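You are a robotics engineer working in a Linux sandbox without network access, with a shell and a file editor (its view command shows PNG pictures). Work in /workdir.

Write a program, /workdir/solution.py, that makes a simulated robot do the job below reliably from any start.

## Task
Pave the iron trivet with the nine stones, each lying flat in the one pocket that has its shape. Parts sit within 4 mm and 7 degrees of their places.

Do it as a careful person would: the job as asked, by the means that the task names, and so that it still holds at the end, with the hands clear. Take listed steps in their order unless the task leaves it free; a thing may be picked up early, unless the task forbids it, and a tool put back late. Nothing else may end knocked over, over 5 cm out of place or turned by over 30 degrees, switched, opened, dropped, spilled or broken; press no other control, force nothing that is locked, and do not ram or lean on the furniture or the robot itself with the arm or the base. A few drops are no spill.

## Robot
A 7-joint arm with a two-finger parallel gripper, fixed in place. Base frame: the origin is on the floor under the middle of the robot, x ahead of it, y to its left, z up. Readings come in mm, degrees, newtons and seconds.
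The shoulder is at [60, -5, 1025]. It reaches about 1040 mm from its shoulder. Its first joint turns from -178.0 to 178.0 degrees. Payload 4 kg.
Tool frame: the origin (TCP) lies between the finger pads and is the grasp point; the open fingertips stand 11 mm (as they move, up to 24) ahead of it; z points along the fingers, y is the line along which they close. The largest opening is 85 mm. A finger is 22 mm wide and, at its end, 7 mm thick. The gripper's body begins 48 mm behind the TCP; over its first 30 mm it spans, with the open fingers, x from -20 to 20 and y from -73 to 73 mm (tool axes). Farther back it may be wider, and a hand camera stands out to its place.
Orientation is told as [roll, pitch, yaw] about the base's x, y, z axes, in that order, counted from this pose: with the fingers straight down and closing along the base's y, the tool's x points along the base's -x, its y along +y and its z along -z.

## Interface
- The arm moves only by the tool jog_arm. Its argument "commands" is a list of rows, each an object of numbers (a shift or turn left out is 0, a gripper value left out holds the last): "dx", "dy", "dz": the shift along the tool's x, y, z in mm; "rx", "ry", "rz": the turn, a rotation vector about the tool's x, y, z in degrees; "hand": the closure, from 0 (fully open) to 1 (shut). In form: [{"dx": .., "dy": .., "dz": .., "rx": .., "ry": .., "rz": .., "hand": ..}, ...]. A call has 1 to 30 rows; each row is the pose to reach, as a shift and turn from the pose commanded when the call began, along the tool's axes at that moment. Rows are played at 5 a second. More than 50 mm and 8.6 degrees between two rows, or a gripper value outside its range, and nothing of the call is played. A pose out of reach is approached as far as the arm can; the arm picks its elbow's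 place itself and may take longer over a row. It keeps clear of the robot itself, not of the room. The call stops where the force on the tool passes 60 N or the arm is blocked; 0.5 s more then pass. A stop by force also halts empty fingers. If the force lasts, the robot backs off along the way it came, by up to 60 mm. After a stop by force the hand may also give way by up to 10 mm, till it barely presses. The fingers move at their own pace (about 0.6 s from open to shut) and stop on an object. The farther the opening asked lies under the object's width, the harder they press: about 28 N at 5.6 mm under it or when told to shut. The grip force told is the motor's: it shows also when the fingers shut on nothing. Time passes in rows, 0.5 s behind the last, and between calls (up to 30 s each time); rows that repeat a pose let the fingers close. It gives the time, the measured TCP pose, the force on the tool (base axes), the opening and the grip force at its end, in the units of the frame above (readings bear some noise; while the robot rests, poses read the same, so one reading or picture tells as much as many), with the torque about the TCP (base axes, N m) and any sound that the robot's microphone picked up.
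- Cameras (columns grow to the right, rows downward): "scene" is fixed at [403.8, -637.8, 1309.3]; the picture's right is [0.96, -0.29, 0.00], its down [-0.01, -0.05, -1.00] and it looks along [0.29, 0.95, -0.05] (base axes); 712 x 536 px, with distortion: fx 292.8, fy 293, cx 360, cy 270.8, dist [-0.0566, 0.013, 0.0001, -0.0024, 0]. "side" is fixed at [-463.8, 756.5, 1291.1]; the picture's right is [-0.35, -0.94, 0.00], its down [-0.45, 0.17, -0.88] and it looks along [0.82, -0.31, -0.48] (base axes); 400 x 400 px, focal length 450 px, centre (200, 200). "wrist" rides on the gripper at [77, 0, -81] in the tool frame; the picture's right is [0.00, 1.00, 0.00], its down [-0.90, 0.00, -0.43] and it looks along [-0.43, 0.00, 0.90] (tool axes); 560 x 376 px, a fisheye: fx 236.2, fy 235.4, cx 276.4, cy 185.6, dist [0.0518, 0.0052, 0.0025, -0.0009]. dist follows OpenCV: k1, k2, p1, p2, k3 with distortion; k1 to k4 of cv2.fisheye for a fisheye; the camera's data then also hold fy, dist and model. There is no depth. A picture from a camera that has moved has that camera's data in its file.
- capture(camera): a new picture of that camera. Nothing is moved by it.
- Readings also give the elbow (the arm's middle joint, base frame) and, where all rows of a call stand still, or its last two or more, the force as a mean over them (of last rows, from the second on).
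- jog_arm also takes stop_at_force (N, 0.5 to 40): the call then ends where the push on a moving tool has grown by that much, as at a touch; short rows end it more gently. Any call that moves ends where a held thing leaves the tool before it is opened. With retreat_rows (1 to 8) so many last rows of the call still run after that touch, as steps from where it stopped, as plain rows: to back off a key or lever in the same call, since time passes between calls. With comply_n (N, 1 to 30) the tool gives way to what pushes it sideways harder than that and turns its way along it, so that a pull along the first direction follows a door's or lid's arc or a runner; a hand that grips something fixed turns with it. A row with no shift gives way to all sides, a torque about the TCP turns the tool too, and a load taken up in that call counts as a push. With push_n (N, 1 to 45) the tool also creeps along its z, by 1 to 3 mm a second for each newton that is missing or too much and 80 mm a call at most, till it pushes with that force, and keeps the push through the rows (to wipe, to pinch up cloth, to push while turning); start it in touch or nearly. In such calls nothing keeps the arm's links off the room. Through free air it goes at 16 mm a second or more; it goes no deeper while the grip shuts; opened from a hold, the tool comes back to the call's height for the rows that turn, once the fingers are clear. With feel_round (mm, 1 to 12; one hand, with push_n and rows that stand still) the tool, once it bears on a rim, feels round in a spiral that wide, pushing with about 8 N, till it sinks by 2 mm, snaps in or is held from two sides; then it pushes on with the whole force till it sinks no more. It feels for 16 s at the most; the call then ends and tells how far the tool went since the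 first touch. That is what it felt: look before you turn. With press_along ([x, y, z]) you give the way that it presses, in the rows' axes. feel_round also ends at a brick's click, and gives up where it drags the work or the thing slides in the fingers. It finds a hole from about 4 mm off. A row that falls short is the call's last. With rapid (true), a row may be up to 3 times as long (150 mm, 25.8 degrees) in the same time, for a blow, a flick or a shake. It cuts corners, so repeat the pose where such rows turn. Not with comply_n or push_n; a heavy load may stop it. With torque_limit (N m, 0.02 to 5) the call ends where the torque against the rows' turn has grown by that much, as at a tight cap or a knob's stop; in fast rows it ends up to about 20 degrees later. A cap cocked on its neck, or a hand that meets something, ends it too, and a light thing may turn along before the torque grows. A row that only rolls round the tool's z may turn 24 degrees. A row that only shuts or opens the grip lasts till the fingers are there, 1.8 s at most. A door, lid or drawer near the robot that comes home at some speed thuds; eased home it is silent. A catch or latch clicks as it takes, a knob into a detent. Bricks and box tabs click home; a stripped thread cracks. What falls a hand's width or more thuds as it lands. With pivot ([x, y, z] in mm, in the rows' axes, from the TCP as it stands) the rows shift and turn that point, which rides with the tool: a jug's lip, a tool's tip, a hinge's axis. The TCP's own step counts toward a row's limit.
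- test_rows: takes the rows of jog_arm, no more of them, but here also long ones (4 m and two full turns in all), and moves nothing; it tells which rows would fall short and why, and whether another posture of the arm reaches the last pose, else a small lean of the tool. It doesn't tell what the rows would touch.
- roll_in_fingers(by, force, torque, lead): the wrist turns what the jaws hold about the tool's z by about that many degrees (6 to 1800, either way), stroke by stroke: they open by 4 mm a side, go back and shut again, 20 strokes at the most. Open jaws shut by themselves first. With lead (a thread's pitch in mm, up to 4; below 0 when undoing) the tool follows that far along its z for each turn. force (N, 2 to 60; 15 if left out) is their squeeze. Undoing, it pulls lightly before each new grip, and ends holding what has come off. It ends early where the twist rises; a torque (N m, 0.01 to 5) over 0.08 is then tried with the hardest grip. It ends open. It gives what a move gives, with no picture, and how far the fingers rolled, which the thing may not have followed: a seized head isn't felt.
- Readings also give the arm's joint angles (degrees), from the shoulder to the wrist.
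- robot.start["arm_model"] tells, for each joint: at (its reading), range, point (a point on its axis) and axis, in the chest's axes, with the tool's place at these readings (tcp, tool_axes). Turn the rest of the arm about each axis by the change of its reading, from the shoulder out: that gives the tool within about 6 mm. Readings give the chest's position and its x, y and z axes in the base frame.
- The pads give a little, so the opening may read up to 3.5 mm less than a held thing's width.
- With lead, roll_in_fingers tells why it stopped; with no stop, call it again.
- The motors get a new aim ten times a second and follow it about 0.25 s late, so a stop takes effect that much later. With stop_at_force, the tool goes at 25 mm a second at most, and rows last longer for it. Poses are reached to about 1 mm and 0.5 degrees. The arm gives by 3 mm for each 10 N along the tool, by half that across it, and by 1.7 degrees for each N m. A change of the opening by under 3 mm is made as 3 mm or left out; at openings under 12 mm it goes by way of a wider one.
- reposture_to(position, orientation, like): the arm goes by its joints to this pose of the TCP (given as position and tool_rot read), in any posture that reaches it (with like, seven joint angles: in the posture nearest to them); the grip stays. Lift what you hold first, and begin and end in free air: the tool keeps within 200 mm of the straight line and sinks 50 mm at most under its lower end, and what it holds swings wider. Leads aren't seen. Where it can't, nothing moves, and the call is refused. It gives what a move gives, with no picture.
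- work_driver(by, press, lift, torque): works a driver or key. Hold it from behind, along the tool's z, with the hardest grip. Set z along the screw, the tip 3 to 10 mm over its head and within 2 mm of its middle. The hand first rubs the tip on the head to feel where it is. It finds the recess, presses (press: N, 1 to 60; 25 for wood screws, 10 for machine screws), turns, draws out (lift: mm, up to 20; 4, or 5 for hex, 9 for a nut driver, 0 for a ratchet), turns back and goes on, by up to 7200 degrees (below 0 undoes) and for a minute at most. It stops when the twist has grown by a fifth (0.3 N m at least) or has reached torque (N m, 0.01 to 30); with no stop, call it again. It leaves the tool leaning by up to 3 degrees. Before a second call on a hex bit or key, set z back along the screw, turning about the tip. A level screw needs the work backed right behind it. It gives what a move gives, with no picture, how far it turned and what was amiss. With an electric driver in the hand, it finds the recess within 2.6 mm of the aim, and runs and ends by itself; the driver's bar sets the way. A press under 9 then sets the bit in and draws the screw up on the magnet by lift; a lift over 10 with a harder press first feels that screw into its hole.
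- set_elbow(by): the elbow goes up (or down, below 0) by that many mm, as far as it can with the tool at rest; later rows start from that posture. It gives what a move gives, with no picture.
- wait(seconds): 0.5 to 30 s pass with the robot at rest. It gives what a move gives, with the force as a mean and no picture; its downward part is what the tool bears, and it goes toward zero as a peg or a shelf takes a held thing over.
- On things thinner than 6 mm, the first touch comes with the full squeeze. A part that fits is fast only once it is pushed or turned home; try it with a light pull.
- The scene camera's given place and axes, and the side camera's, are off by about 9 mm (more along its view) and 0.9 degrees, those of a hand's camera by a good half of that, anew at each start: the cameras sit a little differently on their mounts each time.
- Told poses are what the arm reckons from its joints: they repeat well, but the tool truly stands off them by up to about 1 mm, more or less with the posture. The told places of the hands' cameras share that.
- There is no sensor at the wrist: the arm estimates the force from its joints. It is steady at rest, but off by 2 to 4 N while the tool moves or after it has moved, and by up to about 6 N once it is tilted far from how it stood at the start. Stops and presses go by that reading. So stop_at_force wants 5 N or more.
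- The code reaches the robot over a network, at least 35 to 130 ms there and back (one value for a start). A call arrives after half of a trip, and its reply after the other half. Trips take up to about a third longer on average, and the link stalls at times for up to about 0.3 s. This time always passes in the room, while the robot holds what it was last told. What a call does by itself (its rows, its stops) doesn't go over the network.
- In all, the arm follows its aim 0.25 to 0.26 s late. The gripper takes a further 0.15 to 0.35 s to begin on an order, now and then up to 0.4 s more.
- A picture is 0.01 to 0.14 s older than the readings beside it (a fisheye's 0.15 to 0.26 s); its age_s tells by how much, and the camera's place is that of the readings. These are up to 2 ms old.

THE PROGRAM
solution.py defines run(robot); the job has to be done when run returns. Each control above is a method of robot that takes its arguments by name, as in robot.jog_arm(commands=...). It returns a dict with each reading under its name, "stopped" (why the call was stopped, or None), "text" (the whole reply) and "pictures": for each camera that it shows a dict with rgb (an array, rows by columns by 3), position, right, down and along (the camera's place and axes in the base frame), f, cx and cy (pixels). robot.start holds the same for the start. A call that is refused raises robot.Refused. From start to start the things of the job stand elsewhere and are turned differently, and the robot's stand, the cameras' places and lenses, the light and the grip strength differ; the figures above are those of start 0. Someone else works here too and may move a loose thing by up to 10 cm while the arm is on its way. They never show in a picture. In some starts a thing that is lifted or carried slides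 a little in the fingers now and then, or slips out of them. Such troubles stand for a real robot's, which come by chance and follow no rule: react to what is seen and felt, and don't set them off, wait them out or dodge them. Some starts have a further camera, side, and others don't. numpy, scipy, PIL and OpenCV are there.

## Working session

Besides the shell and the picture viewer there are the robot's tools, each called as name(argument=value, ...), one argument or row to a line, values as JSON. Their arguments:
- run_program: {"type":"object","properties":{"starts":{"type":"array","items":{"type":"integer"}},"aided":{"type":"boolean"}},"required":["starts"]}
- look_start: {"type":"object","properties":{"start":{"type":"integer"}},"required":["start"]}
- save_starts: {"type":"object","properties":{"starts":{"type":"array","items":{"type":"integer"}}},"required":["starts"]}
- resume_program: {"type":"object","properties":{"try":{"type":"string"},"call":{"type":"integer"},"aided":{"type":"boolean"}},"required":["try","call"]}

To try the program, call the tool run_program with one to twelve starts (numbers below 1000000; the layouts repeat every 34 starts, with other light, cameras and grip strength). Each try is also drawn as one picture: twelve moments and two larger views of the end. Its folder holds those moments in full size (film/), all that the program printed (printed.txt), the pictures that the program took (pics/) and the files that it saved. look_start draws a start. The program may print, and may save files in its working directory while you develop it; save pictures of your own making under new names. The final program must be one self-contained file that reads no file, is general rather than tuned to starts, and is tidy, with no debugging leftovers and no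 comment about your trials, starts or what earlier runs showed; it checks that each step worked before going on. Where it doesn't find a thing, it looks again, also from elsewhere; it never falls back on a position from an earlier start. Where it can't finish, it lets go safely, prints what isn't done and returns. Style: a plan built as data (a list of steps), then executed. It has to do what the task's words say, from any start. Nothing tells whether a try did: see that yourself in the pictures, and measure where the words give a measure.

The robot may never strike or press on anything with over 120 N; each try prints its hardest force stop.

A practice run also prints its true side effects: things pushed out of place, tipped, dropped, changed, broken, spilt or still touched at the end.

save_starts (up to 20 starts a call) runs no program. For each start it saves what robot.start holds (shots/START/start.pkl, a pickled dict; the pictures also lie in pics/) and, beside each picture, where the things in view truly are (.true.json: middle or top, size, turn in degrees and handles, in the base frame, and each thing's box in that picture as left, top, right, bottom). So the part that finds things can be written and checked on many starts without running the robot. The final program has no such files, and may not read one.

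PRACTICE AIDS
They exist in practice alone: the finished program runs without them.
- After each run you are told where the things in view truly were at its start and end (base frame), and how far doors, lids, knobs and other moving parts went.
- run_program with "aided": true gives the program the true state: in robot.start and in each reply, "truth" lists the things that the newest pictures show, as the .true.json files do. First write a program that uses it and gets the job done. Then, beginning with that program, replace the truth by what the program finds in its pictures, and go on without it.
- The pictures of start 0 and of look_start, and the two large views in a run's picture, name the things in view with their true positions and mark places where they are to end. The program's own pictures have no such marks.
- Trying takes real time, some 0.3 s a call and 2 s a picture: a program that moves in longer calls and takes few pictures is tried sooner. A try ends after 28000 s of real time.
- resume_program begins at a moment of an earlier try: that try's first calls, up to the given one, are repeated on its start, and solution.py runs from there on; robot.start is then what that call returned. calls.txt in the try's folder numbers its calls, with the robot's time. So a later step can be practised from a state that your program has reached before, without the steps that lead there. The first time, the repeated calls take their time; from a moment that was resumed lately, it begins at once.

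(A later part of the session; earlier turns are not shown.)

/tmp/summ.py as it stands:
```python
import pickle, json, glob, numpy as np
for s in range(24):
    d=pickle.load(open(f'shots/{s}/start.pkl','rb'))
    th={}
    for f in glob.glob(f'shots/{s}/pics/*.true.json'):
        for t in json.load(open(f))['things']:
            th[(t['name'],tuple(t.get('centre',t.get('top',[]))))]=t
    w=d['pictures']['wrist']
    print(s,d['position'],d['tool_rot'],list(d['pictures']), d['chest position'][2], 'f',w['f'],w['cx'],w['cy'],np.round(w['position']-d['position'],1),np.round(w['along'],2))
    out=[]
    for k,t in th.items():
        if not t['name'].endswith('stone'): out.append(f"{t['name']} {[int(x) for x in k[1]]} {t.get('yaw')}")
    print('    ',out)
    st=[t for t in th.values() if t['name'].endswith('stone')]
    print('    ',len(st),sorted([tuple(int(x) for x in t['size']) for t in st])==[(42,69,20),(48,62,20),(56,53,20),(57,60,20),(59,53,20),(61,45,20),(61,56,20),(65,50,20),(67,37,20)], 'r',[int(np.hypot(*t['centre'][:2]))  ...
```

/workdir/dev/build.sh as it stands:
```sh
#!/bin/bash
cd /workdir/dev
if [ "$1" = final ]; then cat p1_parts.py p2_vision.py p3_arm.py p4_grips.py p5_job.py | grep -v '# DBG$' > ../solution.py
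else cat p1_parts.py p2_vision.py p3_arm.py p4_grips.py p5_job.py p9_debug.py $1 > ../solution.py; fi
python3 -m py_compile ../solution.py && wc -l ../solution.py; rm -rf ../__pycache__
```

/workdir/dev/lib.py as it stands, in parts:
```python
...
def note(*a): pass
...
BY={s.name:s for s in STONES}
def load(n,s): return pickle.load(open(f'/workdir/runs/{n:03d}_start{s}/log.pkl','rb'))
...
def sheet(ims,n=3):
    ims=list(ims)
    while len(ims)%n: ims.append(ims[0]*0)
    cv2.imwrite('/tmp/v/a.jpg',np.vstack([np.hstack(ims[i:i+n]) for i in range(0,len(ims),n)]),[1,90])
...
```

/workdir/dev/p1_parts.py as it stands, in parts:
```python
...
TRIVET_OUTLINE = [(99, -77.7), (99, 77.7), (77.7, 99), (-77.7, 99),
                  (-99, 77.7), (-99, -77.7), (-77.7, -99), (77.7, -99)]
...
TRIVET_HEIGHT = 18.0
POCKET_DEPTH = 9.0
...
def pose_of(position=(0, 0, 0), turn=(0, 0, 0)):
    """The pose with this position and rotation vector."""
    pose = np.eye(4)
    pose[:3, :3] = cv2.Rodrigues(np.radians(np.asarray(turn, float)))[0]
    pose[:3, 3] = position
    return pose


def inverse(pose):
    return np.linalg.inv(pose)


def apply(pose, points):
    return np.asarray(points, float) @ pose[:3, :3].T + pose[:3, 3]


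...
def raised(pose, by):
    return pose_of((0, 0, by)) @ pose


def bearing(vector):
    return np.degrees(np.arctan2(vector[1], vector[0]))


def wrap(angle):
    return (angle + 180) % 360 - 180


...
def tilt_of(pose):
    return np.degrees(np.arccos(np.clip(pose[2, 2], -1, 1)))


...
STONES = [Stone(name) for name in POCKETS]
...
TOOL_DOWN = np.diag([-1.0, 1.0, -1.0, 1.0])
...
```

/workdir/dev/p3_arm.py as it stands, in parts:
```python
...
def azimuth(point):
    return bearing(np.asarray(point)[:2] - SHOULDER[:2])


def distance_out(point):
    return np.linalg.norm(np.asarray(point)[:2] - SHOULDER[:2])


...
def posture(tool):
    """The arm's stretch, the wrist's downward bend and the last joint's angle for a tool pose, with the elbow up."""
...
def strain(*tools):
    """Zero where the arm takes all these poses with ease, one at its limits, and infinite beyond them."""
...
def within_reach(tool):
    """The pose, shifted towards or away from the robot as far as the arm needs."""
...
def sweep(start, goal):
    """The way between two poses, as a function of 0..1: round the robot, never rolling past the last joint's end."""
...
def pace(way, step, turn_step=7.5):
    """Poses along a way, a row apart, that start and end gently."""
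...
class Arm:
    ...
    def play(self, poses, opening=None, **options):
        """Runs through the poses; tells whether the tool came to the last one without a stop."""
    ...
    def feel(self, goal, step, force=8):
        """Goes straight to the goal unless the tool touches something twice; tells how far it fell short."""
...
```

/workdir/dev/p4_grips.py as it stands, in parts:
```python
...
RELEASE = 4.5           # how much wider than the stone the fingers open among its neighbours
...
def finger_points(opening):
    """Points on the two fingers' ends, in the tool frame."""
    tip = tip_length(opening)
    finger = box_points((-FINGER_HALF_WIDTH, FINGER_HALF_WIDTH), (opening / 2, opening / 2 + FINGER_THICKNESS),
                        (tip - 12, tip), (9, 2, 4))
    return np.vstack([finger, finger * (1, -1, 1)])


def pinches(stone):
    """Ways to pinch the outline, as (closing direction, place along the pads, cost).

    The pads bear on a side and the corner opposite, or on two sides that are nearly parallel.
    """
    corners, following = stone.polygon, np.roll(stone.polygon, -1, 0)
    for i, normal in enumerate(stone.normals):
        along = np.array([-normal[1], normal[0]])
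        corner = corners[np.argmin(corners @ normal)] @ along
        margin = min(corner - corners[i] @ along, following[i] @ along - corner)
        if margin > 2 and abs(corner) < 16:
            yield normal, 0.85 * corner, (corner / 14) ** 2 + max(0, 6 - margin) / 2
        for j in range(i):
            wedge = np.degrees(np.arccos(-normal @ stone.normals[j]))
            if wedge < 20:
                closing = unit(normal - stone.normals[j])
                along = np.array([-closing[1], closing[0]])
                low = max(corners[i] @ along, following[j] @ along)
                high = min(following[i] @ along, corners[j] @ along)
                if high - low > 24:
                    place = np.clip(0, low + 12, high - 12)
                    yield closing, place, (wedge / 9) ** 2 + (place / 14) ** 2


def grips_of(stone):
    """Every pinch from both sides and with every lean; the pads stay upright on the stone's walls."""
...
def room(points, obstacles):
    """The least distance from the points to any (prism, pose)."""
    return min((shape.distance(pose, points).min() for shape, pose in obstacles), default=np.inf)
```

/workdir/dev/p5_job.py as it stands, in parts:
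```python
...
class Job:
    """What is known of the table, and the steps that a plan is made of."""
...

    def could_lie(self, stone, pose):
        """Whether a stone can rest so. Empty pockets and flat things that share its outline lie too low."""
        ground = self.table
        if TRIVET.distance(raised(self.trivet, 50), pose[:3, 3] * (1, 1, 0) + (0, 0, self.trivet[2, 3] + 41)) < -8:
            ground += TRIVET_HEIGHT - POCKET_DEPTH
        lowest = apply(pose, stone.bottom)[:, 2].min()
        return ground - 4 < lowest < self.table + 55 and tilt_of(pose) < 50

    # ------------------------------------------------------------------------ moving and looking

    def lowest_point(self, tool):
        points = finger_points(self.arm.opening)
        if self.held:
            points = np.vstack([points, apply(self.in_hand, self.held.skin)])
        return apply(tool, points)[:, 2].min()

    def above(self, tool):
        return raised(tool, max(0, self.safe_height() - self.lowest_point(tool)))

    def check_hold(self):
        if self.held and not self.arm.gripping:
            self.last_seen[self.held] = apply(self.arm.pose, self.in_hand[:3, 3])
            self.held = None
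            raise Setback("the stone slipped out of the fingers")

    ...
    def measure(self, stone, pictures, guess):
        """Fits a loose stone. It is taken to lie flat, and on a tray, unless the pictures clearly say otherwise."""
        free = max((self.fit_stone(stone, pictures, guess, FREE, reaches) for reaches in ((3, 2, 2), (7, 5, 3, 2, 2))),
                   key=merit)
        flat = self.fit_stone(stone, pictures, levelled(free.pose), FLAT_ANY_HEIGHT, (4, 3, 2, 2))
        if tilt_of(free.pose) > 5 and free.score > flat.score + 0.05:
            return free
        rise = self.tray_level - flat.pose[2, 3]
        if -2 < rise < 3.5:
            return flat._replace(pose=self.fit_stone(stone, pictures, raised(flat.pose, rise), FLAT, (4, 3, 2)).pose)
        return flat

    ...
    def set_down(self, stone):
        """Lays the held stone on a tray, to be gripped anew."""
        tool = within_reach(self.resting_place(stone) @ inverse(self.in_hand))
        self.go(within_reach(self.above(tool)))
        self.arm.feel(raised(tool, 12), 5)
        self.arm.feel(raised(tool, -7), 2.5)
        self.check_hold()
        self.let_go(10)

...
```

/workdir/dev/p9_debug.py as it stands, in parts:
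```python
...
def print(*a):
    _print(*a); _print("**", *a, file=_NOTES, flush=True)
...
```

run_program(
  starts=[9,3,5,8,14,20],
)

```text
start 9: the program ran to its end; ended at 337 s after 198 calls; force stops 0; side effects: none; picture: runs/009_start9/film.png
truly, at the start (base frame, mm): iron trivet middle [492.0, 514.0, 769.0], turned -127.0 degrees; beige stone middle [359.0, 643.0, 775.0], turned -5.0 degrees; grey stone middle [275.0, 581.0, 775.0], turned 93.0 degrees; brown stone middle [259.0, 678.0, 775.0], turned 101.0 degrees; brown stone middle [166.0, 722.0, 775.0], turned -8.0 degrees; beige stone middle [240.0, 788.0, 775.0], turned -7.0 degrees; grey stone middle [671.0, 166.0, 775.0], turned -78.0 degrees; grey stone middle [589.0, 257.0, 775.0], turned 178.0 degrees; brown stone middle [666.0, 319.0, 775.0], turned 53.0 degrees; beige stone middle [748.0, 233.0, 775.0], turned 113.0 degrees; beech stone tray middle [670.0, 244.0, 766.0], turned -47.0 degrees
truly, at the end (base frame, mm): iron trivet middle [492.0, 514.0, 769.0], turned -127.0 degrees; beige stone middle [359.0, 643.0, 775.0], turned -5.0 degrees; grey stone middle [444.0, 563.0, 779.0], turned -127.0 degrees; brown stone middle [412.0, 503.0, 779.0], turned -127.0 degrees; brown stone middle [529.0, 552.0, 779.0], turned -128.0 degrees; beige stone middle [490.0, 528.0, 779.0], turned -127.0 degrees; grey stone middle [459.0, 468.0, 779.0], turned -128.0 degrees; grey stone middle [573.0, 530.0, 779.0], turned -127.0 degrees; brown stone middle [546.0, 485.0, 779.0], turned -127.0 degrees; beige stone middle [509.0, 432.0, 779.0], turned -128.0 degrees; lighter safety catch middle [660.0, 626.0, 789.0], slid to 0.0 (shut 0.0, open 14.0); long candle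 lighter middle [687.0, 684.0, 772.0], turned -25.0 degrees; walnut stone tray middle [261.0, 682.0, 766.0], turned -52.0 degrees; lighter button middle [677.0, 664.0, 789.0], slid to -0.0 (shut 0.0, open 3.0); beech stone tray middle [670.0, 244.0, 766.0], turned -47.0 degrees; sunset slide middle [760.0, 414.0, 761.0], turned -38.0 degrees
truly, parts that move: lighter safety catch slides from 0 (shut) to 14 (open) mm: 0 at the start, 0 to 0 on the way, 0 at the end; lighter button slides from 0 (shut) to 3 (open) mm: -0 at the start, -0 to -0 on the way, -0 at the end; test key slides from 0 (shut) to 3 (open) mm: -0 at the start, -0 to -0 on the way, -0 at the end
beige long: the fingers cannot get at the stone
beige long: the fingers cannot get at the stone
beige long: the fingers cannot get at the stone
beige long: the fingers cannot get at the stone
beige long: the fingers cannot get at the stone
beige long: the fingers cannot get at the stone
beige long: the fingers cannot get at the stone
Not in their pockets: beige long

start 3: the program ran to its end; ended at 350 s after 198 calls; force stops 0; side effects: none; picture: runs/009_start3/film.png
truly, at the start (base frame, mm): iron trivet middle [417.0, 316.0, 769.0], turned -45.0 degrees; beige stone middle [289.0, 528.0, 775.0], turned 4.0 degrees; grey stone middle [216.0, 453.0, 775.0], turned 103.0 degrees; brown stone middle [184.0, 547.0, 775.0], turned 110.0 degrees; brown stone middle [85.0, 575.0, 775.0], turned 1.0 degrees; beige stone middle [148.0, 652.0, 775.0], turned 2.0 degrees; grey stone middle [611.0, 48.0, 775.0], turned -71.0 degrees; grey stone middle [519.0, 128.0, 775.0], turned -175.0 degrees; brown stone middle [589.0, 199.0, 775.0], turned 60.0 degrees; beige stone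 middle [680.0, 123.0, 775.0], turned 120.0 degrees; beech stone tray middle [601.0, 125.0, 766.0], turned -41.0 degrees; sunset slide middle [689.0, 272.0, 761.0], turned -38.0 degrees; lighter safety catch middle [589.0, 484.0, 789.0], slid to 0.0 (shut 0.0, open 14.0); meadow slide middle [735.0, 226.0, 761.0], turned -45.0 degrees; long candle lighter middle [616.0, 543.0, 772.0], turned -25.0 degrees; snow slide middle [735.0, 318.0, 761.0], turned -24.0 degrees
truly, at the end (base frame, mm): iron trivet middle [417.0, 316.0, 769.0], turned -45.0 degrees; beige stone middle [335.0, 327.0, 779.0], turned -45.0 degrees; grey stone middle [362.0, 275.0, 779.0], turned -45.0 degrees; brown stone middle [415.0, 234.0, 779.0], turned -45.0 degrees; brown stone middle [385.0, 360.0, 779.0], turned -45.0 degrees; beige stone middle [403.0, 316.0, 779.0], turned -45.0 degrees; grey stone middle [458.0, 277.0, 779.0], turned -45.0 degrees; grey stone middle [413.0, 399.0, 779.0], turned -46.0 degrees; brown stone middle [453.0, 363.0, 779.0], turned -46.0 degrees; beige stone middle [500.0, 321.0, 779.0], turned -45.0 degrees; beech stone tray middle [601.0, 125.0, 766.0], turned -41.0 degrees; lighter safety catch middle [589.0, 484.0, 789.0], slid to 0.0 (shut 0.0, open 14.0); sunset slide middle [689.0, 272.0, 761.0], turned -38.0 degrees; long candle lighter middle [616.0, 543.0, 772.0], turned -25.0 degrees; walnut stone tray middle [186.0, 551.0, 766.0], turned -42.0 degrees; lighter button middle [607.0, 522.0, 789.0], slid to -0.0 (shut 0.0, open 3.0)
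truly, parts that move: lighter safety catch slides from 0 (shut) to 14 (open) mm: 0 at the start, 0 to 0 on the way, 0 at the end; lighter button slides from 0 (shut) to 3 (open) mm: -0 at the start, -0 to -0 on the way, -0 at the end; test key slides from 0 (shut) to 3 (open) mm: -0 at the start, -0 to -0 on the way, -0 at the end
All nine stones lie in their pockets.

start 5: the program ran to its end; ended at 373 s after 204 calls; force stops 0; side effects: none; picture: runs/009_start5/film.png
truly, at the start (base frame, mm): iron trivet middle [666.0, 7.0, 769.0], turned -102.0 degrees; beige stone middle [674.0, 223.0, 775.0], turned -46.0 degrees; grey stone middle [569.0, 231.0, 775.0], turned 52.0 degrees; brown stone middle [621.0, 315.0, 775.0], turned 60.0 degrees; brown stone middle [579.0, 410.0, 775.0], turned -49.0 degrees; beige stone middle [678.0, 410.0, 775.0], turned -48.0 degrees; grey stone middle [561.0, -388.0, 775.0], turned -115.0 degrees; grey stone middle [551.0, -266.0, 775.0], turned 141.0 degrees; brown stone middle [650.0, -263.0, 775.0], turned 16.0 degrees; beige stone middle [663.0, -381.0, 775.0], turned 76.0 degrees; walnut stone tray middle [625.0, 317.0, 766.0], turned -93.0 degrees
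truly, at the end (base frame, mm): iron trivet middle [666.0, 7.0, 769.0], turned -102.0 degrees; beige stone middle [630.0, 82.0, 779.0], turned -102.0 degrees; grey stone middle [603.0, 31.0, 779.0], turned -101.0 degrees; brown stone middle [597.0, -36.0, 779.0], turned -102.0 degrees; brown stone middle [685.0, 59.0, 779.0], turned -102.0 degrees; beige stone middle [658.0, 20.0, 779.0], turned -101.0 degrees; grey stone middle [656.0, -48.0, 779.0], turned -102.0 degrees; grey stone middle [733.0, 57.0, 779.0], turned -102.0 degrees; brown stone middle [726.0, 4.0, 779.0], turned -102.0 degrees; beige stone middle [718.0, -59.0, 779.0], turned -102.0 degrees; lighter safety catch middle [859.0, -24.0, 789.0], slid to 0.0 (shut 0.0, open 14.0); long candle lighter middle [919.0, -2.0, 772.0], turned -70.0 degrees; lighter button middle [898.0, -9.0, 789.0], slid to -0.0 (shut 0.0, open 3.0); walnut stone tray middle [625.0, 317.0, 766.0], turned -93.0 degrees; sunset slide middle [780.0, -245.0, 761.0], turned -83.0 degrees; beech stone tray middle [608.0, -325.0, 766.0], turned -84.0 degrees
truly, parts that move: lighter safety catch slides from 0 (shut) to 14 (open) mm: 0 at the start, 0 to 0 on the way, 0 at the end; lighter button slides from 0 (shut) to 3 (open) mm: -0 at the start, -0 to -0 on the way, -0 at the end; test key slides from 0 (shut) to 3 (open) mm: -0 at the start, -0 to -0 on the way, -0 at the end
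All nine stones lie in their pockets.

start 8: the program ran to its end; ended at 370 s after 209 calls; force stops 0; side effects: none; picture: runs/009_start8/film.png
truly, at the start (base frame, mm): iron trivet middle [444.0, 452.0, 769.0], turned -54.0 degrees; beige stone middle [316.0, 626.0, 775.0], turned 3.0 degrees; grey stone middle [242.0, 552.0, 775.0], turned 102.0 degrees; brown stone middle [211.0, 646.0, 775.0], turned 109.0 degrees; brown stone middle [113.0, 676.0, 775.0], turned 0.0 degrees; beige stone middle [177.0, 752.0, 775.0], turned 1.0 degrees; grey stone middle [648.0, 129.0, 775.0], turned -76.0 degrees; grey stone middle [564.0, 218.0, 775.0], turned 180.0 degrees; brown stone middle [639.0, 282.0, 775.0], turned 54.0 degrees; beige stone middle [723.0, 198.0, 775.0], turned 114.0 degrees; beech stone tray middle [645.0, 207.0, 766.0], turned -46.0 degrees
truly, at the end (base frame, mm): iron trivet middle [444.0, 452.0, 769.0], turned -54.0 degrees; beige stone middle [365.0, 476.0, 779.0], turned -54.0 degrees; grey stone middle [384.0, 421.0, 779.0], turned -54.0 degrees; brown stone middle [430.0, 373.0, 779.0], turned -54.0 degrees; brown stone middle [418.0, 501.0, 779.0], turned -55.0 degrees; beige stone middle [430.0, 455.0, 779.0], turned -54.0 degrees; grey stone middle [479.0, 408.0, 779.0], turned -54.0 degrees; grey stone middle [453.0, 536.0, 779.0], turned -54.0 degrees; brown stone middle [487.0, 494.0, 779.0], turned -54.0 degrees; beige stone middle [528.0, 446.0, 779.0], turned -54.0 degrees; lighter safety catch middle [624.0, 590.0, 789.0], slid to 0.0 (shut 0.0, open 14.0); beech stone tray middle [645.0, 207.0, 766.0], turned -46.0 degrees; walnut stone tray middle [213.0, 650.0, 766.0], turned -43.0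 degrees; long candle lighter middle [652.0, 649.0, 772.0], turned -25.0 degrees; lighter button middle [642.0, 628.0, 789.0], slid to -0.0 (shut 0.0, open 3.0); sunset slide middle [725.0, 378.0, 761.0], turned -38.0 degrees
truly, parts that move: lighter safety catch slides from 0 (shut) to 14 (open) mm: 0 at the start, 0 to 0 on the way, 0 at the end; lighter button slides from 0 (shut) to 3 (open) mm: -0 at the start, -0 to -0 on the way, -0 at the end; test key slides from 0 (shut) to 3 (open) mm: -0 at the start, -0 to -0 on the way, -0 at the end
beige long: the stone is not where it was
All nine stones lie in their pockets.

start 14: the program ran to its end; ended at 360 s after 211 calls; force stops 0; side effects: none; picture: runs/009_start14/film.png
truly, at the start (base frame, mm): iron trivet middle [427.0, 360.0, 769.0], turned -33.0 degrees; beige stone middle [299.0, 550.0, 775.0], turned -1.0 degrees; grey stone middle [220.0, 482.0, 775.0], turned 98.0 degrees; brown stone middle [196.0, 577.0, 775.0], turned 105.0 degrees; brown stone middle [100.0, 614.0, 775.0], turned -4.0 degrees; beige stone middle [169.0, 685.0, 775.0], turned -3.0 degrees; grey stone middle [627.0, 83.0, 775.0], turned -82.0 degrees; grey stone middle [552.0, 180.0, 775.0], turned 174.0 degrees; brown stone middle [634.0, 236.0, 775.0], turned 49.0 degrees; beige stone middle [709.0, 144.0, 775.0], turned 109.0 degrees; beech stone tray middle [632.0, 161.0, 766.0], turned -52.0 degrees
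truly, at the end (base frame, mm): iron trivet middle [427.0, 360.0, 769.0], turned -33.0 degrees; beige stone middle [344.0, 354.0, 779.0], turned -33.0 degrees; grey stone middle [382.0, 310.0, 779.0], turned -33.0 degrees; brown stone middle [442.0, 281.0, 779.0], turned -33.0 degrees; brown stone middle [385.0, 397.0, 779.0], turned -33.0 degrees; beige stone middle [412.0, 358.0, 779.0], turned -33.0 degrees; grey stone middle [474.0, 331.0, 779.0], turned -33.0 degrees; grey stone middle [405.0, 441.0, 779.0], turned -34.0 degrees; brown stone middle [452.0, 415.0, 779.0], turned -33.0 degrees; beige stone middle [507.0, 383.0, 779.0], turned -34.0 degrees; beech stone tray middle [632.0, 161.0, 766.0], turned -52.0 degrees; lighter safety catch middle [624.0, 520.0, 789.0], slid to 0.0 (shut 0.0, open 14.0); walnut stone tray middle [198.0, 582.0, 766.0], turned -47.0 degrees; long candle lighter middle [652.0, 578.0, 772.0], turned -25.0 degrees; sunset slide middle [725.0, 308.0, 761.0], turned -38.0 degrees; lighter button middle [642.0, 558.0, 789.0], slid to -0.0 (shut 0.0, open 3.0)
truly, parts that move: lighter safety catch slides from 0 (shut) to 14 (open) mm: 0 at the start, 0 to 0 on the way, 0 at the end; lighter button slides from 0 (shut) to 3 (open) mm: -0 at the start, -0 to -0 on the way, -0 at the end; test key slides from 0 (shut) to 3 (open) mm: -0 at the start, -0 to -0 on the way, -0 at the end
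All nine stones lie in their pockets.

start 20: the program ran to its end; ended at 404 s after 225 calls; force stops 0; side effects: none; picture: runs/009_start20/film.png
truly, at the start (base frame, mm): iron trivet middle [560.0, 414.0, 769.0], turned 147.0 degrees; beige stone middle [436.0, 571.0, 775.0], turned -2.0 degrees; grey stone middle [356.0, 503.0, 775.0], turned 97.0 degrees; brown stone middle [334.0, 599.0, 775.0], turned 104.0 degrees; brown stone middle [238.0, 638.0, 775.0], turned -5.0 degrees; beige stone middle [309.0, 708.0, 775.0], turned -4.0 degrees; grey stone middle [747.0, 94.0, 775.0], turned -78.0 degrees; grey stone middle [665.0, 185.0, 775.0], turned 178.0 degrees; brown stone middle [742.0, 247.0, 775.0], turned 53.0 degrees; beige stone middle [824.0, 161.0, 775.0], turned 113.0 degrees; walnut stone tray middle [336.0, 604.0, 766.0], turned -48.0 degrees
truly, at the end (base frame, mm): iron trivet middle [560.0, 414.0, 769.0], turned 147.0 degrees; beige stone middle [643.0, 421.0, 779.0], turned 147.0 degrees; grey stone middle [606.0, 466.0, 779.0], turned 148.0 degrees; brown stone middle [544.0, 494.0, 779.0], turned 147.0 degrees; brown stone middle [602.0, 378.0, 779.0], turned 147.0 degrees; beige stone middle [574.0, 417.0, 779.0], turned 148.0 degrees; grey stone middle [512.0, 443.0, 779.0], turned 147.0 degrees; grey stone middle [583.0, 333.0, 779.0], turned 146.0 degrees; brown stone middle [537.0, 359.0, 779.0], turned 148.0 degrees; beige stone middle [479.0, 389.0, 779.0], turned 147.0 degrees; lighter safety catch middle [730.0, 555.0, 789.0], slid to 0.0 (shut 0.0, open 14.0); walnut stone tray middle [336.0, 604.0, 766.0], turned -48.0 degrees; beech stone tray middle [746.0, 172.0, 766.0], turned -47.0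 degrees; long candle lighter middle [758.0, 613.0, 772.0], turned -25.0 degrees; lighter button middle [748.0, 593.0, 789.0], slid to -0.0 (shut 0.0, open 3.0); sunset slide middle [831.0, 343.0, 761.0], turned -38.0 degrees
truly, parts that move: lighter safety catch slides from 0 (shut) to 14 (open) mm: 0 at the start, 0 to 0 on the way, 0 at the end; lighter button slides from 0 (shut) to 3 (open) mm: -0 at the start, -0 to -0 on the way, -0 at the end; test key slides from 0 (shut) to 3 (open) mm: -0 at the start, -0 to -0 on the way, -0 at the end
All nine stones lie in their pockets.
```

```bash
cd /workdir/dev; python3 summ.py 9 | grep -v 'All nine\|cannot get'; grep -h 'found beige long' ../runs/009_start9/notes.txt
cat > /tmp/a.py <<'E'
exec(open('/workdir/dev/lib.py').read())
L=load(9,9); e=L[-1]; s=BY['beige long']; q=e['loose']['beige long']
print(distance_out(q[:3,3]), azimuth(q[:3,3]))
for c,p,k in pinches(s): print('pinch',round(wrap(bearing(q[:3,:3]@[*c,0])-azimuth(q[:3,3]))),round(p,1),round(k,2))
for g in grips_of(s):
    t=q@g.hold
    if posture(t)[0]<740: print(round(tilt_of(g.hold@TOOL_DOWN)),np.round(posture(t)),np.round(posture(raised(t,45))))
for s in STONES:
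    G=grips_of(s); row=[]
    for d in (400,450,650,680,700,730,760,800,850):
        row.append(np.mean([any(strain(q@g.hold,raised(q@g.hold,45))<np.inf for g in G) for q in (pose_of((60+d,0,785),(0,0,a)) for a in range(0,180,6))]))
    print(s.name,sorted(round(bearing(c)%180) for c,_,_ in pinches(s)),np.round(row,2))
E
python3 /tmp/a.py
```

```text
===== 009_start14
===== 009_start20
set_down beige centre 341.40 [pic 63] resting place 0.14 <355.66 518.62 784.16 | 0.00 0.00 60.00>
set_down beige centre 341.40 [pic 63] !stop stopped in row 8: FORCE <2.18 0.09 -7.18 | 0.11 0.12 -0.37> [1.80 0.30 -0.60] [54.60 49.60 4.10 80.50 -23.80 46.20 80.30] 349.80
set_down beige centre 341.40 [pic 63] !stop stopped in row 5: FORCE <2.29 0.05 -7.05 | -0.39 -0.08 0.02> [1.90 -0.20 -1.50] [55.00 49.40 4.20 81.00 -23.60 45.50 79.70] 351.40
===== 009_start3
===== 009_start5
find_stones 34.90 [pic 9] found brown shield <651.34 -259.61 783.82 | -0.00 -0.00 16.80> False 0.74
===== 009_start8
pick beige long 166.00 [pic 30] before pick <1.20 1.04 4.44 | 0.00 0.00 -3.67> 0.11 1.13 59.86
pick beige long 166.00 [pic 30] ** beige long: the stone is not where it was
pick beige centre 238.40 [pic 46] before pick <0.74 1.14 3.78 | -0.00 -0.00 -0.04> 0.83 1.00 68.87
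pick beige centre 238.40 [pic 47] in hand <-3.36 -0.74 2.96 | 0.12 -0.10 -0.09> 0.81 1.15 51.20
===== 009_start9
pick brown wedge 225.90 [pic 44] in hand <0.10 0.53 0.59 | 0.67 -8.54 0.07> 0.76 1.00 53.20
carry brown wedge 238.90 [pic 45] in hand <-1.38 -0.31 2.10 | 0.16 9.97 0.53> 0.85 1.13 53.20
release brown wedge 253.80 [pic 48] released <0.10 -0.46 0.13 | -0.14 -0.00 0.06> 0.73 1.00
inspect 329.80 [pic 69] ** Not in their pockets: beige long
   found beige long <355.60 643.19 782.68 | -0.00 -0.00 -4.95> False 0.93
707.8587793161628 65.317379282611
pinch 110 -8.2 0.48
pinch -80 0.0 4.53
0 [ 721.   83. -160.] [ 727.   90. -160.]
0 [721.  83.  20.] [727.  90.  20.]
8 [679.  63.  22.] [685.  68.  22.]
15 [642.  48.  27.] [649.  53.  26.]
20 [617.  38.  32.] [623.  44.  30.]
25 [593.  29.  40.] [598.  34.  36.]
30 [569.  20.  53.] [574.  25.  47.]
37 [539.   7.  88.] [543.  12.  74.]
45 [509.  -8. 134.] [510.  -3. 120.]
0 [712.  80.  10.] [719.  86.  10.]
0 [ 712.   80. -170.] [ 719.   86. -170.]
8 [668.  60.  12.] [675.  65.  12.]
15 [630.  45.  14.] [636.  50.  14.]
20 [603.  35.  17.] [609.  40.  16.]
25 [577.  25.  23.] [583.  31.  20.]
30 [552.  15.  34.] [557.  21.  28.]
37 [519.   2.  90.] [523.   7.  61.]
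45 [487. -14. 155.] [488.  -9. 141.]
grey corner [0, 9, 113, 135] [1.   1.   1.   1.   1.   1.   1.   1.   0.97]
brown shield [14, 90] [1. 1. 1. 1. 1. 1. 1. 1. 1.]
beige corner [4, 9, 45, 90] [1. 1. 1. 1. 1. 1. 1. 1. 1.]
brown wedge [67, 113] [1.   1.   1.   1.   1.   1.   1.   0.97 0.8 ]
beige centre [6, 84, 146] [1. 1. 1. 1. 1. 1. 1. 1. 1.]
grey block [3, 96] [1. 1. 1. 1. 1. 1. 1. 1. 1.]
beige long [0, 170] [1.   1.   1.   1.   1.   0.93 0.83 0.77 0.6 ]
grey trapezium [18, 87, 161] [1. 1. 1. 1. 1. 1. 1. 1. 1.]
brown corner [0, 9, 95, 101, 135] [1. 1. 1. 1. 1. 1. 1. 1. 1.]
```

```bash
cd /workdir/dev; python3 - <<'E'
s=open('p4_grips.py').read()
a=s.index("        margin = min(corner"); b=s.index("        for j in range(i):")
s=s[:a]+'''        first, last = corners[i] @ along, following[i] @ along
        margin = min(corner - first, last - corner)
        if margin > -7 and abs(corner) < 17:
            place = (corner + np.clip(0.7 * corner, first + 4, last - 4)) / 2
            yield normal, place, (corner / 14) ** 2 + max(0, 6 - margin) / 3
'''+s[b:]
s=s.replace("The pads bear on a side and the corner opposite, or on two sides that are nearly parallel.","The pads bear on a side and the corner about opposite, or on two sides that are nearly parallel.")
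open('p4_grips.py','w').write(s)
E
cat > /tmp/a.py <<'E'
exec(open('/workdir/dev/lib.py').read())
ims=[]
for s in STONES:
    G=grips_of(s); P=list(pinches(s))
    rooms=np.array([min(room(apply(s.seat@g.hold,finger_points(g.width+RELEASE)),[(o,o.seat)]) for o in STONES if o is not s) for g in G])
    print(s.name,[(round(bearing(c)%180),round(p),round(k,1),round(G[16*i].width),round(rooms[16*i],1),round(rooms[16*i+6],1)) for i,(c,p,k) in enumerate(P)])
    for lab,GG,up in (('pick',G,45),('seat',[g for g,r in zip(G,rooms) if r>-1.2],40)):
        row=[]
        for d in (330,370,700,730,760,800,850,880):
            row.append(np.mean([any(strain(q@g.hold,raised(q@g.hold,up))<np.inf for g in GG) for q in (pose_of((60+d,0,785),(0,0,a)) for a in range(0,180,4))]))
        print('     ',lab,np.round(row,2))
    im=np.full((400,400,3),255,np.uint8); T=lambda p:np.round(np.array(p)*(4,-4)+200).astype(np.int32)
    cv2.polylines(im,[T(s.polygon)],True,(0,0,0),2); cv2.circle(im,(200,200),3,0,-1)
    for i,(c,p,k) in enumerate(P):
        g=G[16*i]; col=[(255,0,0),(0,160,0),(0,0,255),(200,0,200),(0,180,200),(120,120,0),(90,90,90),(0,80,160)][i%8]
        for sg in (1,-1):
            cv2.polylines(im,[T(apply(g.hold,[(-11,sg*(g.width/2+.5),0),(11,sg*(g.width/2+.5),0)])[:,:2])],False,col,2)
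        cv2.putText(im,f'{k:.1f}',(5,20+18*i),0,.5,col,2)
    ims.append(im)
sheet(ims)
E
python3 /tmp/a.py | sed 's/np.float64//g'
```

```text
grey corner [(135, -9, (0.8), 53, (0.8), (0.0)), (0, 11, (0.8), 48, (1.2), (1.1)), (113, 5, (0.2), 51, (4.8), (4.8)), (9, 0, (4.3), 46, (1.6), (1.2))]
      pick [1.   1.   1.   1.   1.   1.   0.98 0.89]
      seat [1.   1.   1.   1.   1.   1.   0.98 0.89]
brown shield [(49, 0, (2.7), 53, (-2.0), (-3.0)), (132, -4, (3.8), 74, (-1.2), (-0.8)), (14, 0, (1.1), 44, (2.9), (2.6)), (90, 2, (0.0), 53, (1.5), (-0.3))]
      pick [1. 1. 1. 1. 1. 1. 1. 1.]
      seat [1. 1. 1. 1. 1. 1. 1. 1.]
beige corner [(9, -4, (0.1), 58, (4.5), (4.5)), (4, -5, (1.1), 58, (2.9), (2.6)), (45, 1, (0.9), 61, (-0.3), (-1.3)), (90, 0, (0.0), 45, (4.9), (4.9))]
      pick [1.   1.   1.   1.   1.   1.   1.   0.93]
      seat [1.   1.   1.   1.   1.   1.   1.   0.93]
brown wedge [(67, 10, (2.0), 53, (-0.2), (0.4)), (113, 5, (0.2), 38, (0.2), (-1.2))]
      pick [1.   1.   1.   1.   1.   0.96 0.8  0.69]
      seat [1.   1.   1.   1.   1.   0.96 0.8  0.69]
beige centre [(146, 2, (0.0), 51, (2.0), (1.6)), (84, 13, (1.1), 59, (3.1), (2.7)), (6, -8, (0.4), 56, (-0.6), (-2.0))]
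      pick [1. 1. 1. 1. 1. 1. 1. 1.]
      seat [1. 1. 1. 1. 1. 1. 1. 1.]
grey block [(3, 0, (0.5), 58, (3.4), (3.2)), (96, 0, (1.3), 50, (3.1), (2.8))]
      pick [1.   1.   1.   1.   1.   1.   1.   0.89]
      seat [1.   1.   1.   1.   1.   1.   1.   0.89]
beige long [(0, -8, (0.5), 42, (1.3), (0.9)), (45, 1, (3.4), 53, (2.3), (2.2)), (170, 0, (4.5), 42, (1.8), (1.3)), (34, -4, (2.6), 51, (3.9), (3.5)), (67, -6, (3.0), 58, (1.1), (0.8))]
      pick [1.   1.   1.   1.   1.   1.   0.98 0.89]
      seat [1.   1.   1.   1.   1.   1.   0.98 0.89]
grey trapezium [(161, 4, (0.1), 63, (-0.2), (0.2)), (18, -4, (0.1), 63, (0.1), (-1.1)), (87, 0, (0.4), 35, (3.9), (3.8))]
      pick [1. 1. 1. 1. 1. 1. 1. 1.]
      seat [1. 1. 1. 1. 1. 1. 1. 1.]
brown corner [(146, 0, (4.0), 63, (2.7), (2.3)), (135, -6, (1.5), 61, (-0.2), (-1.5)), (0, 9, (0.6), 61, (1.2), (0.1)), (9, 0, (4.3), 60, (1.5), (1.0)), (101, -7, (0.4), 52, (4.9), (4.9)), (95, 1, (1.4), 52, (2.9), (2.7))]
      pick [1.   1.   1.   1.   1.   1.   1.   0.98]
      seat [1.   1.   1.   1.   1.   1.   1.   0.98]
```

View /tmp/v/a.jpg

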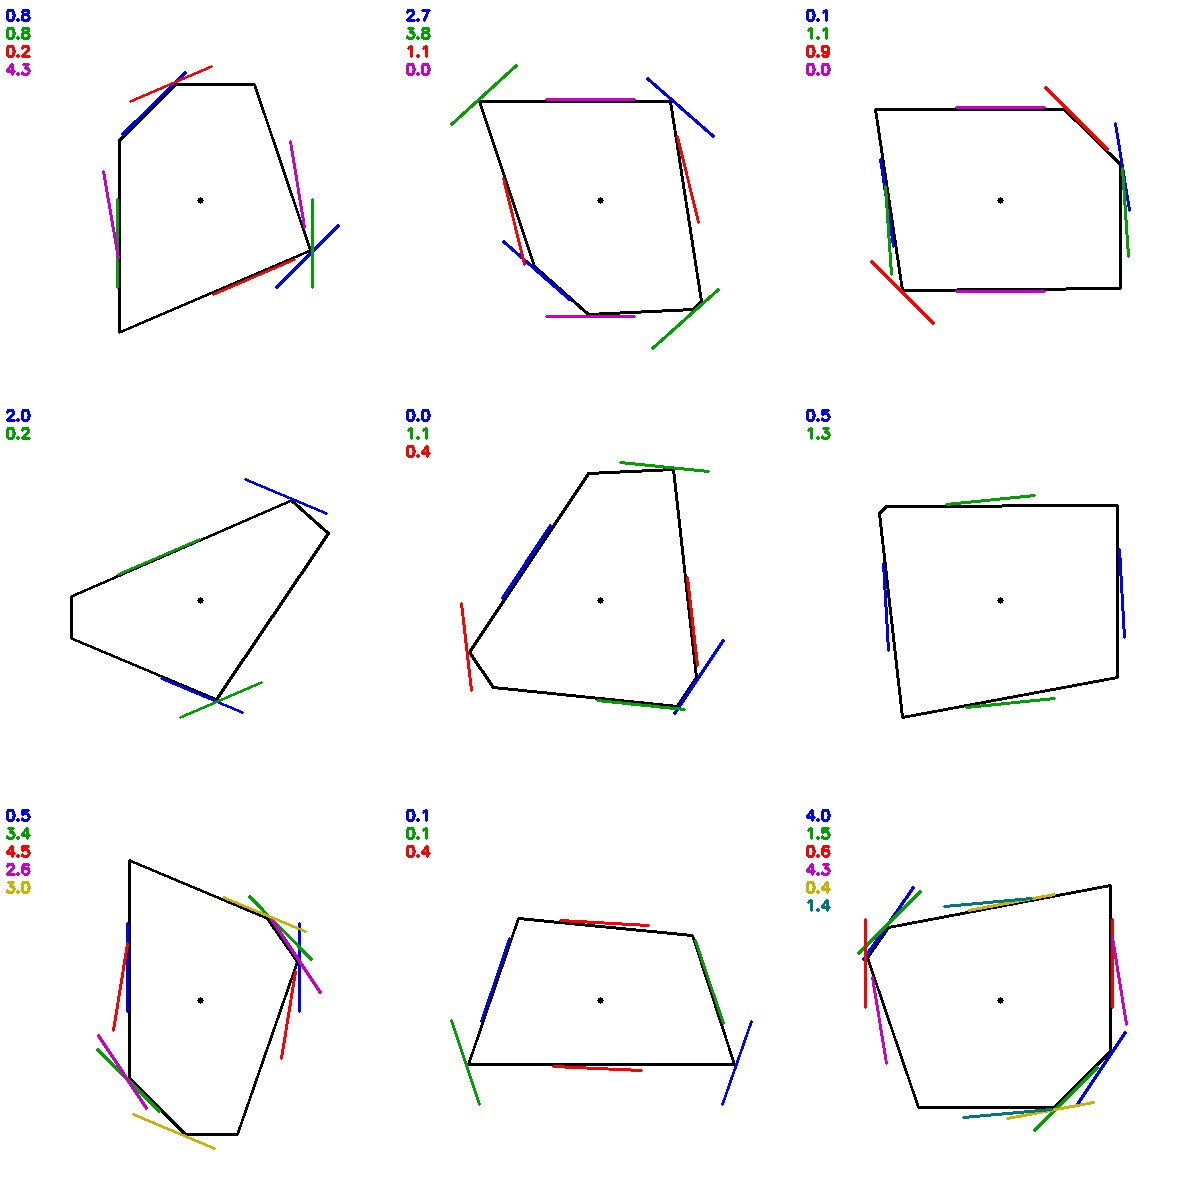

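```bash
cd /workdir/dev; cat > ed.py <<'E'
def sub(f,a,b,n=1):
    s=open(f).read(); assert s.count(a)>=1,(f,a); open(f,'w').write(s.replace(a,b) if n==0 else s.replace(a,b,n))
def between(f,a,b,new):
    s=open(f).read(); i=s.index(a); j=s.index(b,i); open(f,'w').write(s[:i]+new+s[j:])
f='p5_job.py'
E
python3 - <<'E'
exec(open('ed.py').read())
between(f,'    def could_lie(','    # ------------------------------------------------------------------------ moving','''    def over_trivet(self, pose):
        return cv2.pointPolygonTest(np.float32(TRIVET_OUTLINE), tuple((inverse(self.trivet) @ pose)[:2, 3]), True) > 8

    def could_lie(self, stone, pose):
        """Whether a stone can rest so. Empty pockets and flat things that share its outline lie too low."""
        ground = self.table + (TRIVET_HEIGHT - POCKET_DEPTH if self.over_trivet(pose) else 0)
        return ground - 4 < apply(pose, stone.bottom)[:, 2].min() < self.table + 55 and tilt_of(pose) < 50

''')
sub(f,'if -2 < rise < 3.5:','if -5 < rise < 3.5 and not self.over_trivet(flat.pose):')
sub(f,'''        self.arm.feel(raised(tool, -7), 2.5)
''','''        self.arm.feel(raised(tool, -7), 2.5)
        self.setbacks[stone] += 0.5
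''')
E
cat > x_drop.py <<'E'

import random
_carry = Job.carry
_drops = [0]
def _dcarry(self, stone):
    if _drops[0] == 0 and not self.seated: random.seed(int(self.trivet[0, 3] * 1000))
    if _drops[0] < 7 and self.setbacks[stone] < 2 and random.random() < 0.55:
        _drops[0] += 1
        goal = within_reach(self.above(self.trivet @ stone.seat @ inverse(self.in_hand)))
        poses = [self.arm.aim] + pace(sweep(self.arm.aim, goal), 28) + [goal]
        k = random.randint(1, len(poses) - 2)
        self.arm.play(poses[:k])
        self.arm.play(poses[k:k + 4], min(85, self.arm.opening + 12))
        note("  ! test drop", self.arm.pose)
        self.check_hold()
    _carry(self, stone)
Job.carry = _dcarry
E
./build.sh x_drop.py
```

```text
1436 ../solution.py
```

run_program(
  starts=[9,7,10,13],
  aided=true,
)

```text
start 9: the program ran to its end; ended at 764 s after 493 calls; force stops 0; side effects: none; picture: runs/010_start9/film.png
truly, at the start (base frame, mm): iron trivet middle [492.0, 514.0, 769.0], turned -127.0 degrees; beige stone middle [359.0, 643.0, 775.0], turned -5.0 degrees; grey stone middle [275.0, 581.0, 775.0], turned 93.0 degrees; brown stone middle [259.0, 678.0, 775.0], turned 101.0 degrees; brown stone middle [166.0, 722.0, 775.0], turned -8.0 degrees; beige stone middle [240.0, 788.0, 775.0], turned -7.0 degrees; grey stone middle [671.0, 166.0, 775.0], turned -78.0 degrees; grey stone middle [589.0, 257.0, 775.0], turned 178.0 degrees; brown stone middle [666.0, 319.0, 775.0], turned 53.0 degrees; beige stone middle [748.0, 233.0, 775.0], turned 113.0 degrees; beech stone tray middle [670.0, 244.0, 766.0], turned -47.0 degrees
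truly, at the end (base frame, mm): iron trivet middle [492.0, 514.0, 769.0], turned -127.0 degrees; beige stone middle [490.0, 597.0, 779.0], turned -127.0 degrees; grey stone middle [444.0, 562.0, 779.0], turned -128.0 degrees; brown stone middle [412.0, 503.0, 779.0], turned -127.0 degrees; brown stone middle [529.0, 552.0, 779.0], turned -127.0 degrees; beige stone middle [490.0, 526.0, 779.0], turned -127.0 degrees; grey stone middle [459.0, 468.0, 779.0], turned -128.0 degrees; grey stone middle [574.0, 530.0, 779.0], turned -128.0 degrees; brown stone middle [544.0, 485.0, 779.0], turned -127.0 degrees; beige stone middle [573.0, 394.0, 783.0], turned -127.0 degrees; lighter safety catch middle [660.0, 626.0, 789.0], slid to 0.0 (shut 0.0, open 14.0); walnut stone tray middle [261.0, 683.0, 766.0], turned -52.0 degrees; long candle lighter middle [687.0, 684.0, 772.0], turned -25.0 degrees; lighter button middle [677.0, 664.0, 789.0], slid to -0.0 (shut 0.0, open 3.0); beech stone tray middle [670.0, 244.0, 766.0], turned -47.0 degrees; sunset slide middle [760.0, 414.0, 761.0], turned -38.0 degrees
truly, parts that move: lighter safety catch slides from 0 (shut) to 14 (open) mm: 0 at the start, 0 to 0 on the way, 0 at the end; lighter button slides from 0 (shut) to 3 (open) mm: -0 at the start, -0 to -0 on the way, -0 at the end; test key slides from 0 (shut) to 3 (open) mm: -0 at the start, -0 to -0 on the way, -0 at the end
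beige centre: the stone slipped out of the fingers
beige centre: the stone slipped out of the fingers
grey corner: the stone slipped out of the fingers
grey corner: the stone slipped out of the fingers
beige long: the stone slipped out of the fingers
beige corner: the stone slipped out of the fingers
beige corner: the stone slipped out of the fingers
beige corner: not found
beige corner: not found
beige corner: not found
Not in their pockets: beige corner

start 7: the program ran to its end; ended at 520 s after 312 calls; force stops 0; side effects: none; picture: runs/010_start7/film.png
truly, at the start (base frame, mm): iron trivet middle [327.0, 499.0, 769.0], turned -45.0 degrees; beige stone middle [212.0, 655.0, 775.0], turned 4.0 degrees; grey stone middle [140.0, 579.0, 775.0], turned 103.0 degrees; brown stone middle [107.0, 672.0, 775.0], turned 111.0 degrees; brown stone middle [8.0, 700.0, 775.0], turned 2.0 degrees; beige stone middle [70.0, 777.0, 775.0], turned 3.0 degrees; grey stone middle [511.0, 234.0, 775.0], turned -75.0 degrees; grey stone middle [424.0, 320.0, 775.0], turned -179.0 degrees; brown stone middle [498.0, 386.0, 775.0], turned 56.0 degrees; beige stone middle [584.0, 305.0, 775.0], turned 116.0 degrees; beech stone tray middle [506.0, 312.0, 766.0], turned -45.0 degrees
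truly, at the end (base frame, mm): iron trivet middle [327.0, 499.0, 769.0], turned -45.0 degrees; beige stone middle [245.0, 509.0, 779.0], turned -45.0 degrees; grey stone middle [271.0, 459.0, 779.0], turned -45.0 degrees; brown stone middle [324.0, 418.0, 779.0], turned -46.0 degrees; brown stone middle [294.0, 544.0, 779.0], turned -45.0 degrees; beige stone middle [312.0, 500.0, 779.0], turned -45.0 degrees; grey stone middle [365.0, 459.0, 779.0], turned -45.0 degrees; grey stone middle [320.0, 581.0, 779.0], turned -45.0 degrees; brown stone middle [363.0, 547.0, 779.0], turned -45.0 degrees; beige stone middle [410.0, 505.0, 779.0], turned -45.0 degrees; beech stone tray middle [506.0, 312.0, 766.0], turned -45.0 degrees; lighter safety catch middle [518.0, 626.0, 789.0], slid to 0.0 (shut 0.0, open 14.0); walnut stone tray middle [108.0, 677.0, 766.0], turned -42.0 degrees; long candle lighter middle [545.0, 684.0, 772.0], turned -25.0 degrees; lighter button middle [536.0, 664.0, 789.0], slid to -0.0 (shut 0.0, open 3.0); sunset slide middle [619.0, 414.0, 761.0], turned -38.0 degrees
truly, parts that move: lighter safety catch slides from 0 (shut) to 14 (open) mm: 0 at the start, 0 to 0 on the way, 0 at the end; lighter button slides from 0 (shut) to 3 (open) mm: -0 at the start, -0 to -0 on the way, -0 at the end; test key slides from 0 (shut) to 3 (open) mm: -0 at the start, -0 to -0 on the way, -0 at the end
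grey trapezium: the stone is not where it was
beige corner: the stone slipped out of the fingers
grey trapezium: the stone slipped out of the fingers
grey trapezium: the stone lies otherwise than it seemed to
grey trapezium: the fingers met something on the way down
grey block: the stone slipped out of the fingers
grey block: the stone slipped out of the fingers
beige corner: the stone slipped out of the fingers
All nine stones lie in their pockets.

start 10: the program ran to its end; ended at 1444 s after 915 calls; force stops 0; side effects: none; picture: runs/010_start10/film.png
truly, at the start (base frame, mm): iron trivet middle [434.0, 449.0, 769.0], turned -49.0 degrees; beige stone middle [324.0, 646.0, 775.0], turned 2.0 degrees; grey stone middle [249.0, 573.0, 775.0], turned 101.0 degrees; brown stone middle [220.0, 667.0, 775.0], turned 109.0 degrees; brown stone middle [122.0, 698.0, 775.0], turned 0.0 degrees; beige stone middle [187.0, 773.0, 775.0], turned 1.0 degrees; grey stone middle [642.0, 155.0, 775.0], turned -79.0 degrees; grey stone middle [563.0, 248.0, 775.0], turned 177.0 degrees; brown stone middle [642.0, 308.0, 775.0], turned 51.0 degrees; beige stone middle [721.0, 220.0, 775.0], turned 111.0 degrees
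truly, at the end (base frame, mm): iron trivet middle [434.0, 449.0, 769.0], turned -49.0 degrees; beige stone middle [353.0, 465.0, 779.0], turned -49.0 degrees; grey stone middle [376.0, 412.0, 779.0], turned -49.0 degrees; brown stone middle [427.0, 368.0, 779.0], turned -50.0 degrees; brown stone middle [162.0, 623.0, 778.0], turned -55.0 degrees; beige stone middle [420.0, 450.0, 779.0], turned -49.0 degrees; grey stone middle [472.0, 407.0, 779.0], turned -49.0 degrees; grey stone middle [421.0, 566.0, 788.0], turned 99.0 degrees; brown stone middle [474.0, 494.0, 779.0], turned -49.0 degrees; beige stone middle [519.0, 448.0, 779.0], turned -50.0 degrees; beech stone tray middle [644.0, 243.0, 766.0], turned -50.0 degrees; lighter safety catch middle [624.0, 590.0, 789.0], slid to 0.0 (shut 0.0, open 14.0); walnut stone tray middle [221.0, 671.0, 766.0], turned -44.0 degrees; long candle lighter middle [652.0, 649.0, 772.0], turned -25.0 degrees; sunset slide middle [725.0, 378.0, 761.0], turned -38.0 degrees; lighter button middle [642.0, 628.0, 789.0], slid to -0.0 (shut 0.0, open 3.0)
truly, parts that move: lighter safety catch slides from 0 (shut) to 14 (open) mm: 0 at the start, 0 to 0 on the way, 0 at the end; lighter button slides from 0 (shut) to 3 (open) mm: -0 at the start, -0 to -0 on the way, -0 at the end; test key slides from 0 (shut) to 3 (open) mm: -0 at the start, -0 to -0 on the way, -0 at the end
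beige corner: the stone slipped out of the fingers
brown wedge: the stone slipped out of the fingers
grey corner: the stone slipped out of the fingers
grey corner: not found
brown wedge: not found
beige corner: the stone slipped out of the fingers
grey corner: not found
brown wedge: the stone is not where it was
grey corner: not found
brown wedge: the stone is not where it was
brown wedge: the stone is not where it was
brown wedge: the stone is not where it was
beige long: the stone slipped out of the fingers
beige centre: the stone is not where it was
grey corner: not found
beige centre: the stone slipped out of the fingers
grey corner: not found
beige centre: the fingers met something on the way down
grey corner: not found
grey block: the stone slipped out of the fingers
grey corner: not found
Not in their pockets: grey corner, brown wedge

start 13: the program ran to its end; ended at 561 s after 342 calls; force stops 0; side effects: none; picture: runs/010_start13/film.png
truly, at the start (base frame, mm): iron trivet middle [306.0, 384.0, 769.0], turned -45.0 degrees; beige stone middle [207.0, 618.0, 775.0], turned 0.0 degrees; grey stone middle [130.0, 547.0, 775.0], turned 99.0 degrees; brown stone middle [104.0, 642.0, 775.0], turned 107.0 degrees; brown stone middle [7.0, 676.0, 775.0], turned -2.0 degrees; beige stone middle [74.0, 749.0, 775.0], turned -1.0 degrees; grey stone middle [555.0, 83.0, 775.0], turned -82.0 degrees; grey stone middle [481.0, 180.0, 775.0], turned 174.0 degrees; brown stone middle [563.0, 236.0, 775.0], turned 48.0 degrees; beige stone middle [637.0, 144.0, 775.0], turned 108.0 degrees; lighter safety catch middle [518.0, 555.0, 789.0], slid to 0.0 (shut 0.0, open 14.0); sunset slide middle [619.0, 343.0, 761.0], turned -38.0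 degrees; beech stone tray middle [560.0, 161.0, 766.0], turned -52.0 degrees; long candle lighter middle [545.0, 613.0, 772.0], turned -25.0 degrees; lighter button middle [536.0, 593.0, 789.0], slid to -0.0 (shut 0.0, open 3.0); meadow slide middle [665.0, 297.0, 761.0], turned -45.0 degrees
truly, at the end (base frame, mm): iron trivet middle [306.0, 384.0, 769.0], turned -45.0 degrees; beige stone middle [224.0, 396.0, 779.0], turned -45.0 degrees; grey stone middle [250.0, 344.0, 779.0], turned -46.0 degrees; brown stone middle [303.0, 304.0, 779.0], turned -45.0 degrees; brown stone middle [273.0, 429.0, 779.0], turned -45.0 degrees; beige stone middle [292.0, 384.0, 779.0], turned -45.0 degrees; grey stone middle [346.0, 345.0, 779.0], turned -45.0 degrees; grey stone middle [302.0, 466.0, 779.0], turned -45.0 degrees; brown stone middle [342.0, 432.0, 779.0], turned -45.0 degrees; beige stone middle [389.0, 390.0, 779.0], turned -45.0 degrees; beech stone tray middle [560.0, 161.0, 766.0], turned -52.0 degrees; lighter safety catch middle [518.0, 555.0, 789.0], slid to 0.0 (shut 0.0, open 14.0); sunset slide middle [619.0, 343.0, 761.0], turned -38.0 degrees; long candle lighter middle [545.0, 613.0, 772.0], turned -25.0 degrees; walnut stone tray middle [106.0, 647.0, 766.0], turned -46.0 degrees; lighter button middle [536.0, 593.0, 789.0], slid to -0.0 (shut 0.0, open 3.0)
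truly, parts that move: lighter safety catch slides from 0 (shut) to 14 (open) mm: 0 at the start, 0 to 0 on the way, 0 at the end; lighter button slides from 0 (shut) to 3 (open) mm: -0 at the start, -0 to -0 on the way, -0 at the end; test key slides from 0 (shut) to 3 (open) mm: -0 at the start, -0 to -0 on the way, -0 at the end
beige corner: the stone slipped out of the fingers
beige long: the stone slipped out of the fingers
grey corner: the stone slipped out of the fingers
beige corner: the stone slipped out of the fingers
beige long: the stone slipped out of the fingers
grey block: the stone slipped out of the fingers
grey block: the stone slipped out of the fingers
brown corner: the stone slipped out of the fingers
All nine stones lie in their pockets.
```

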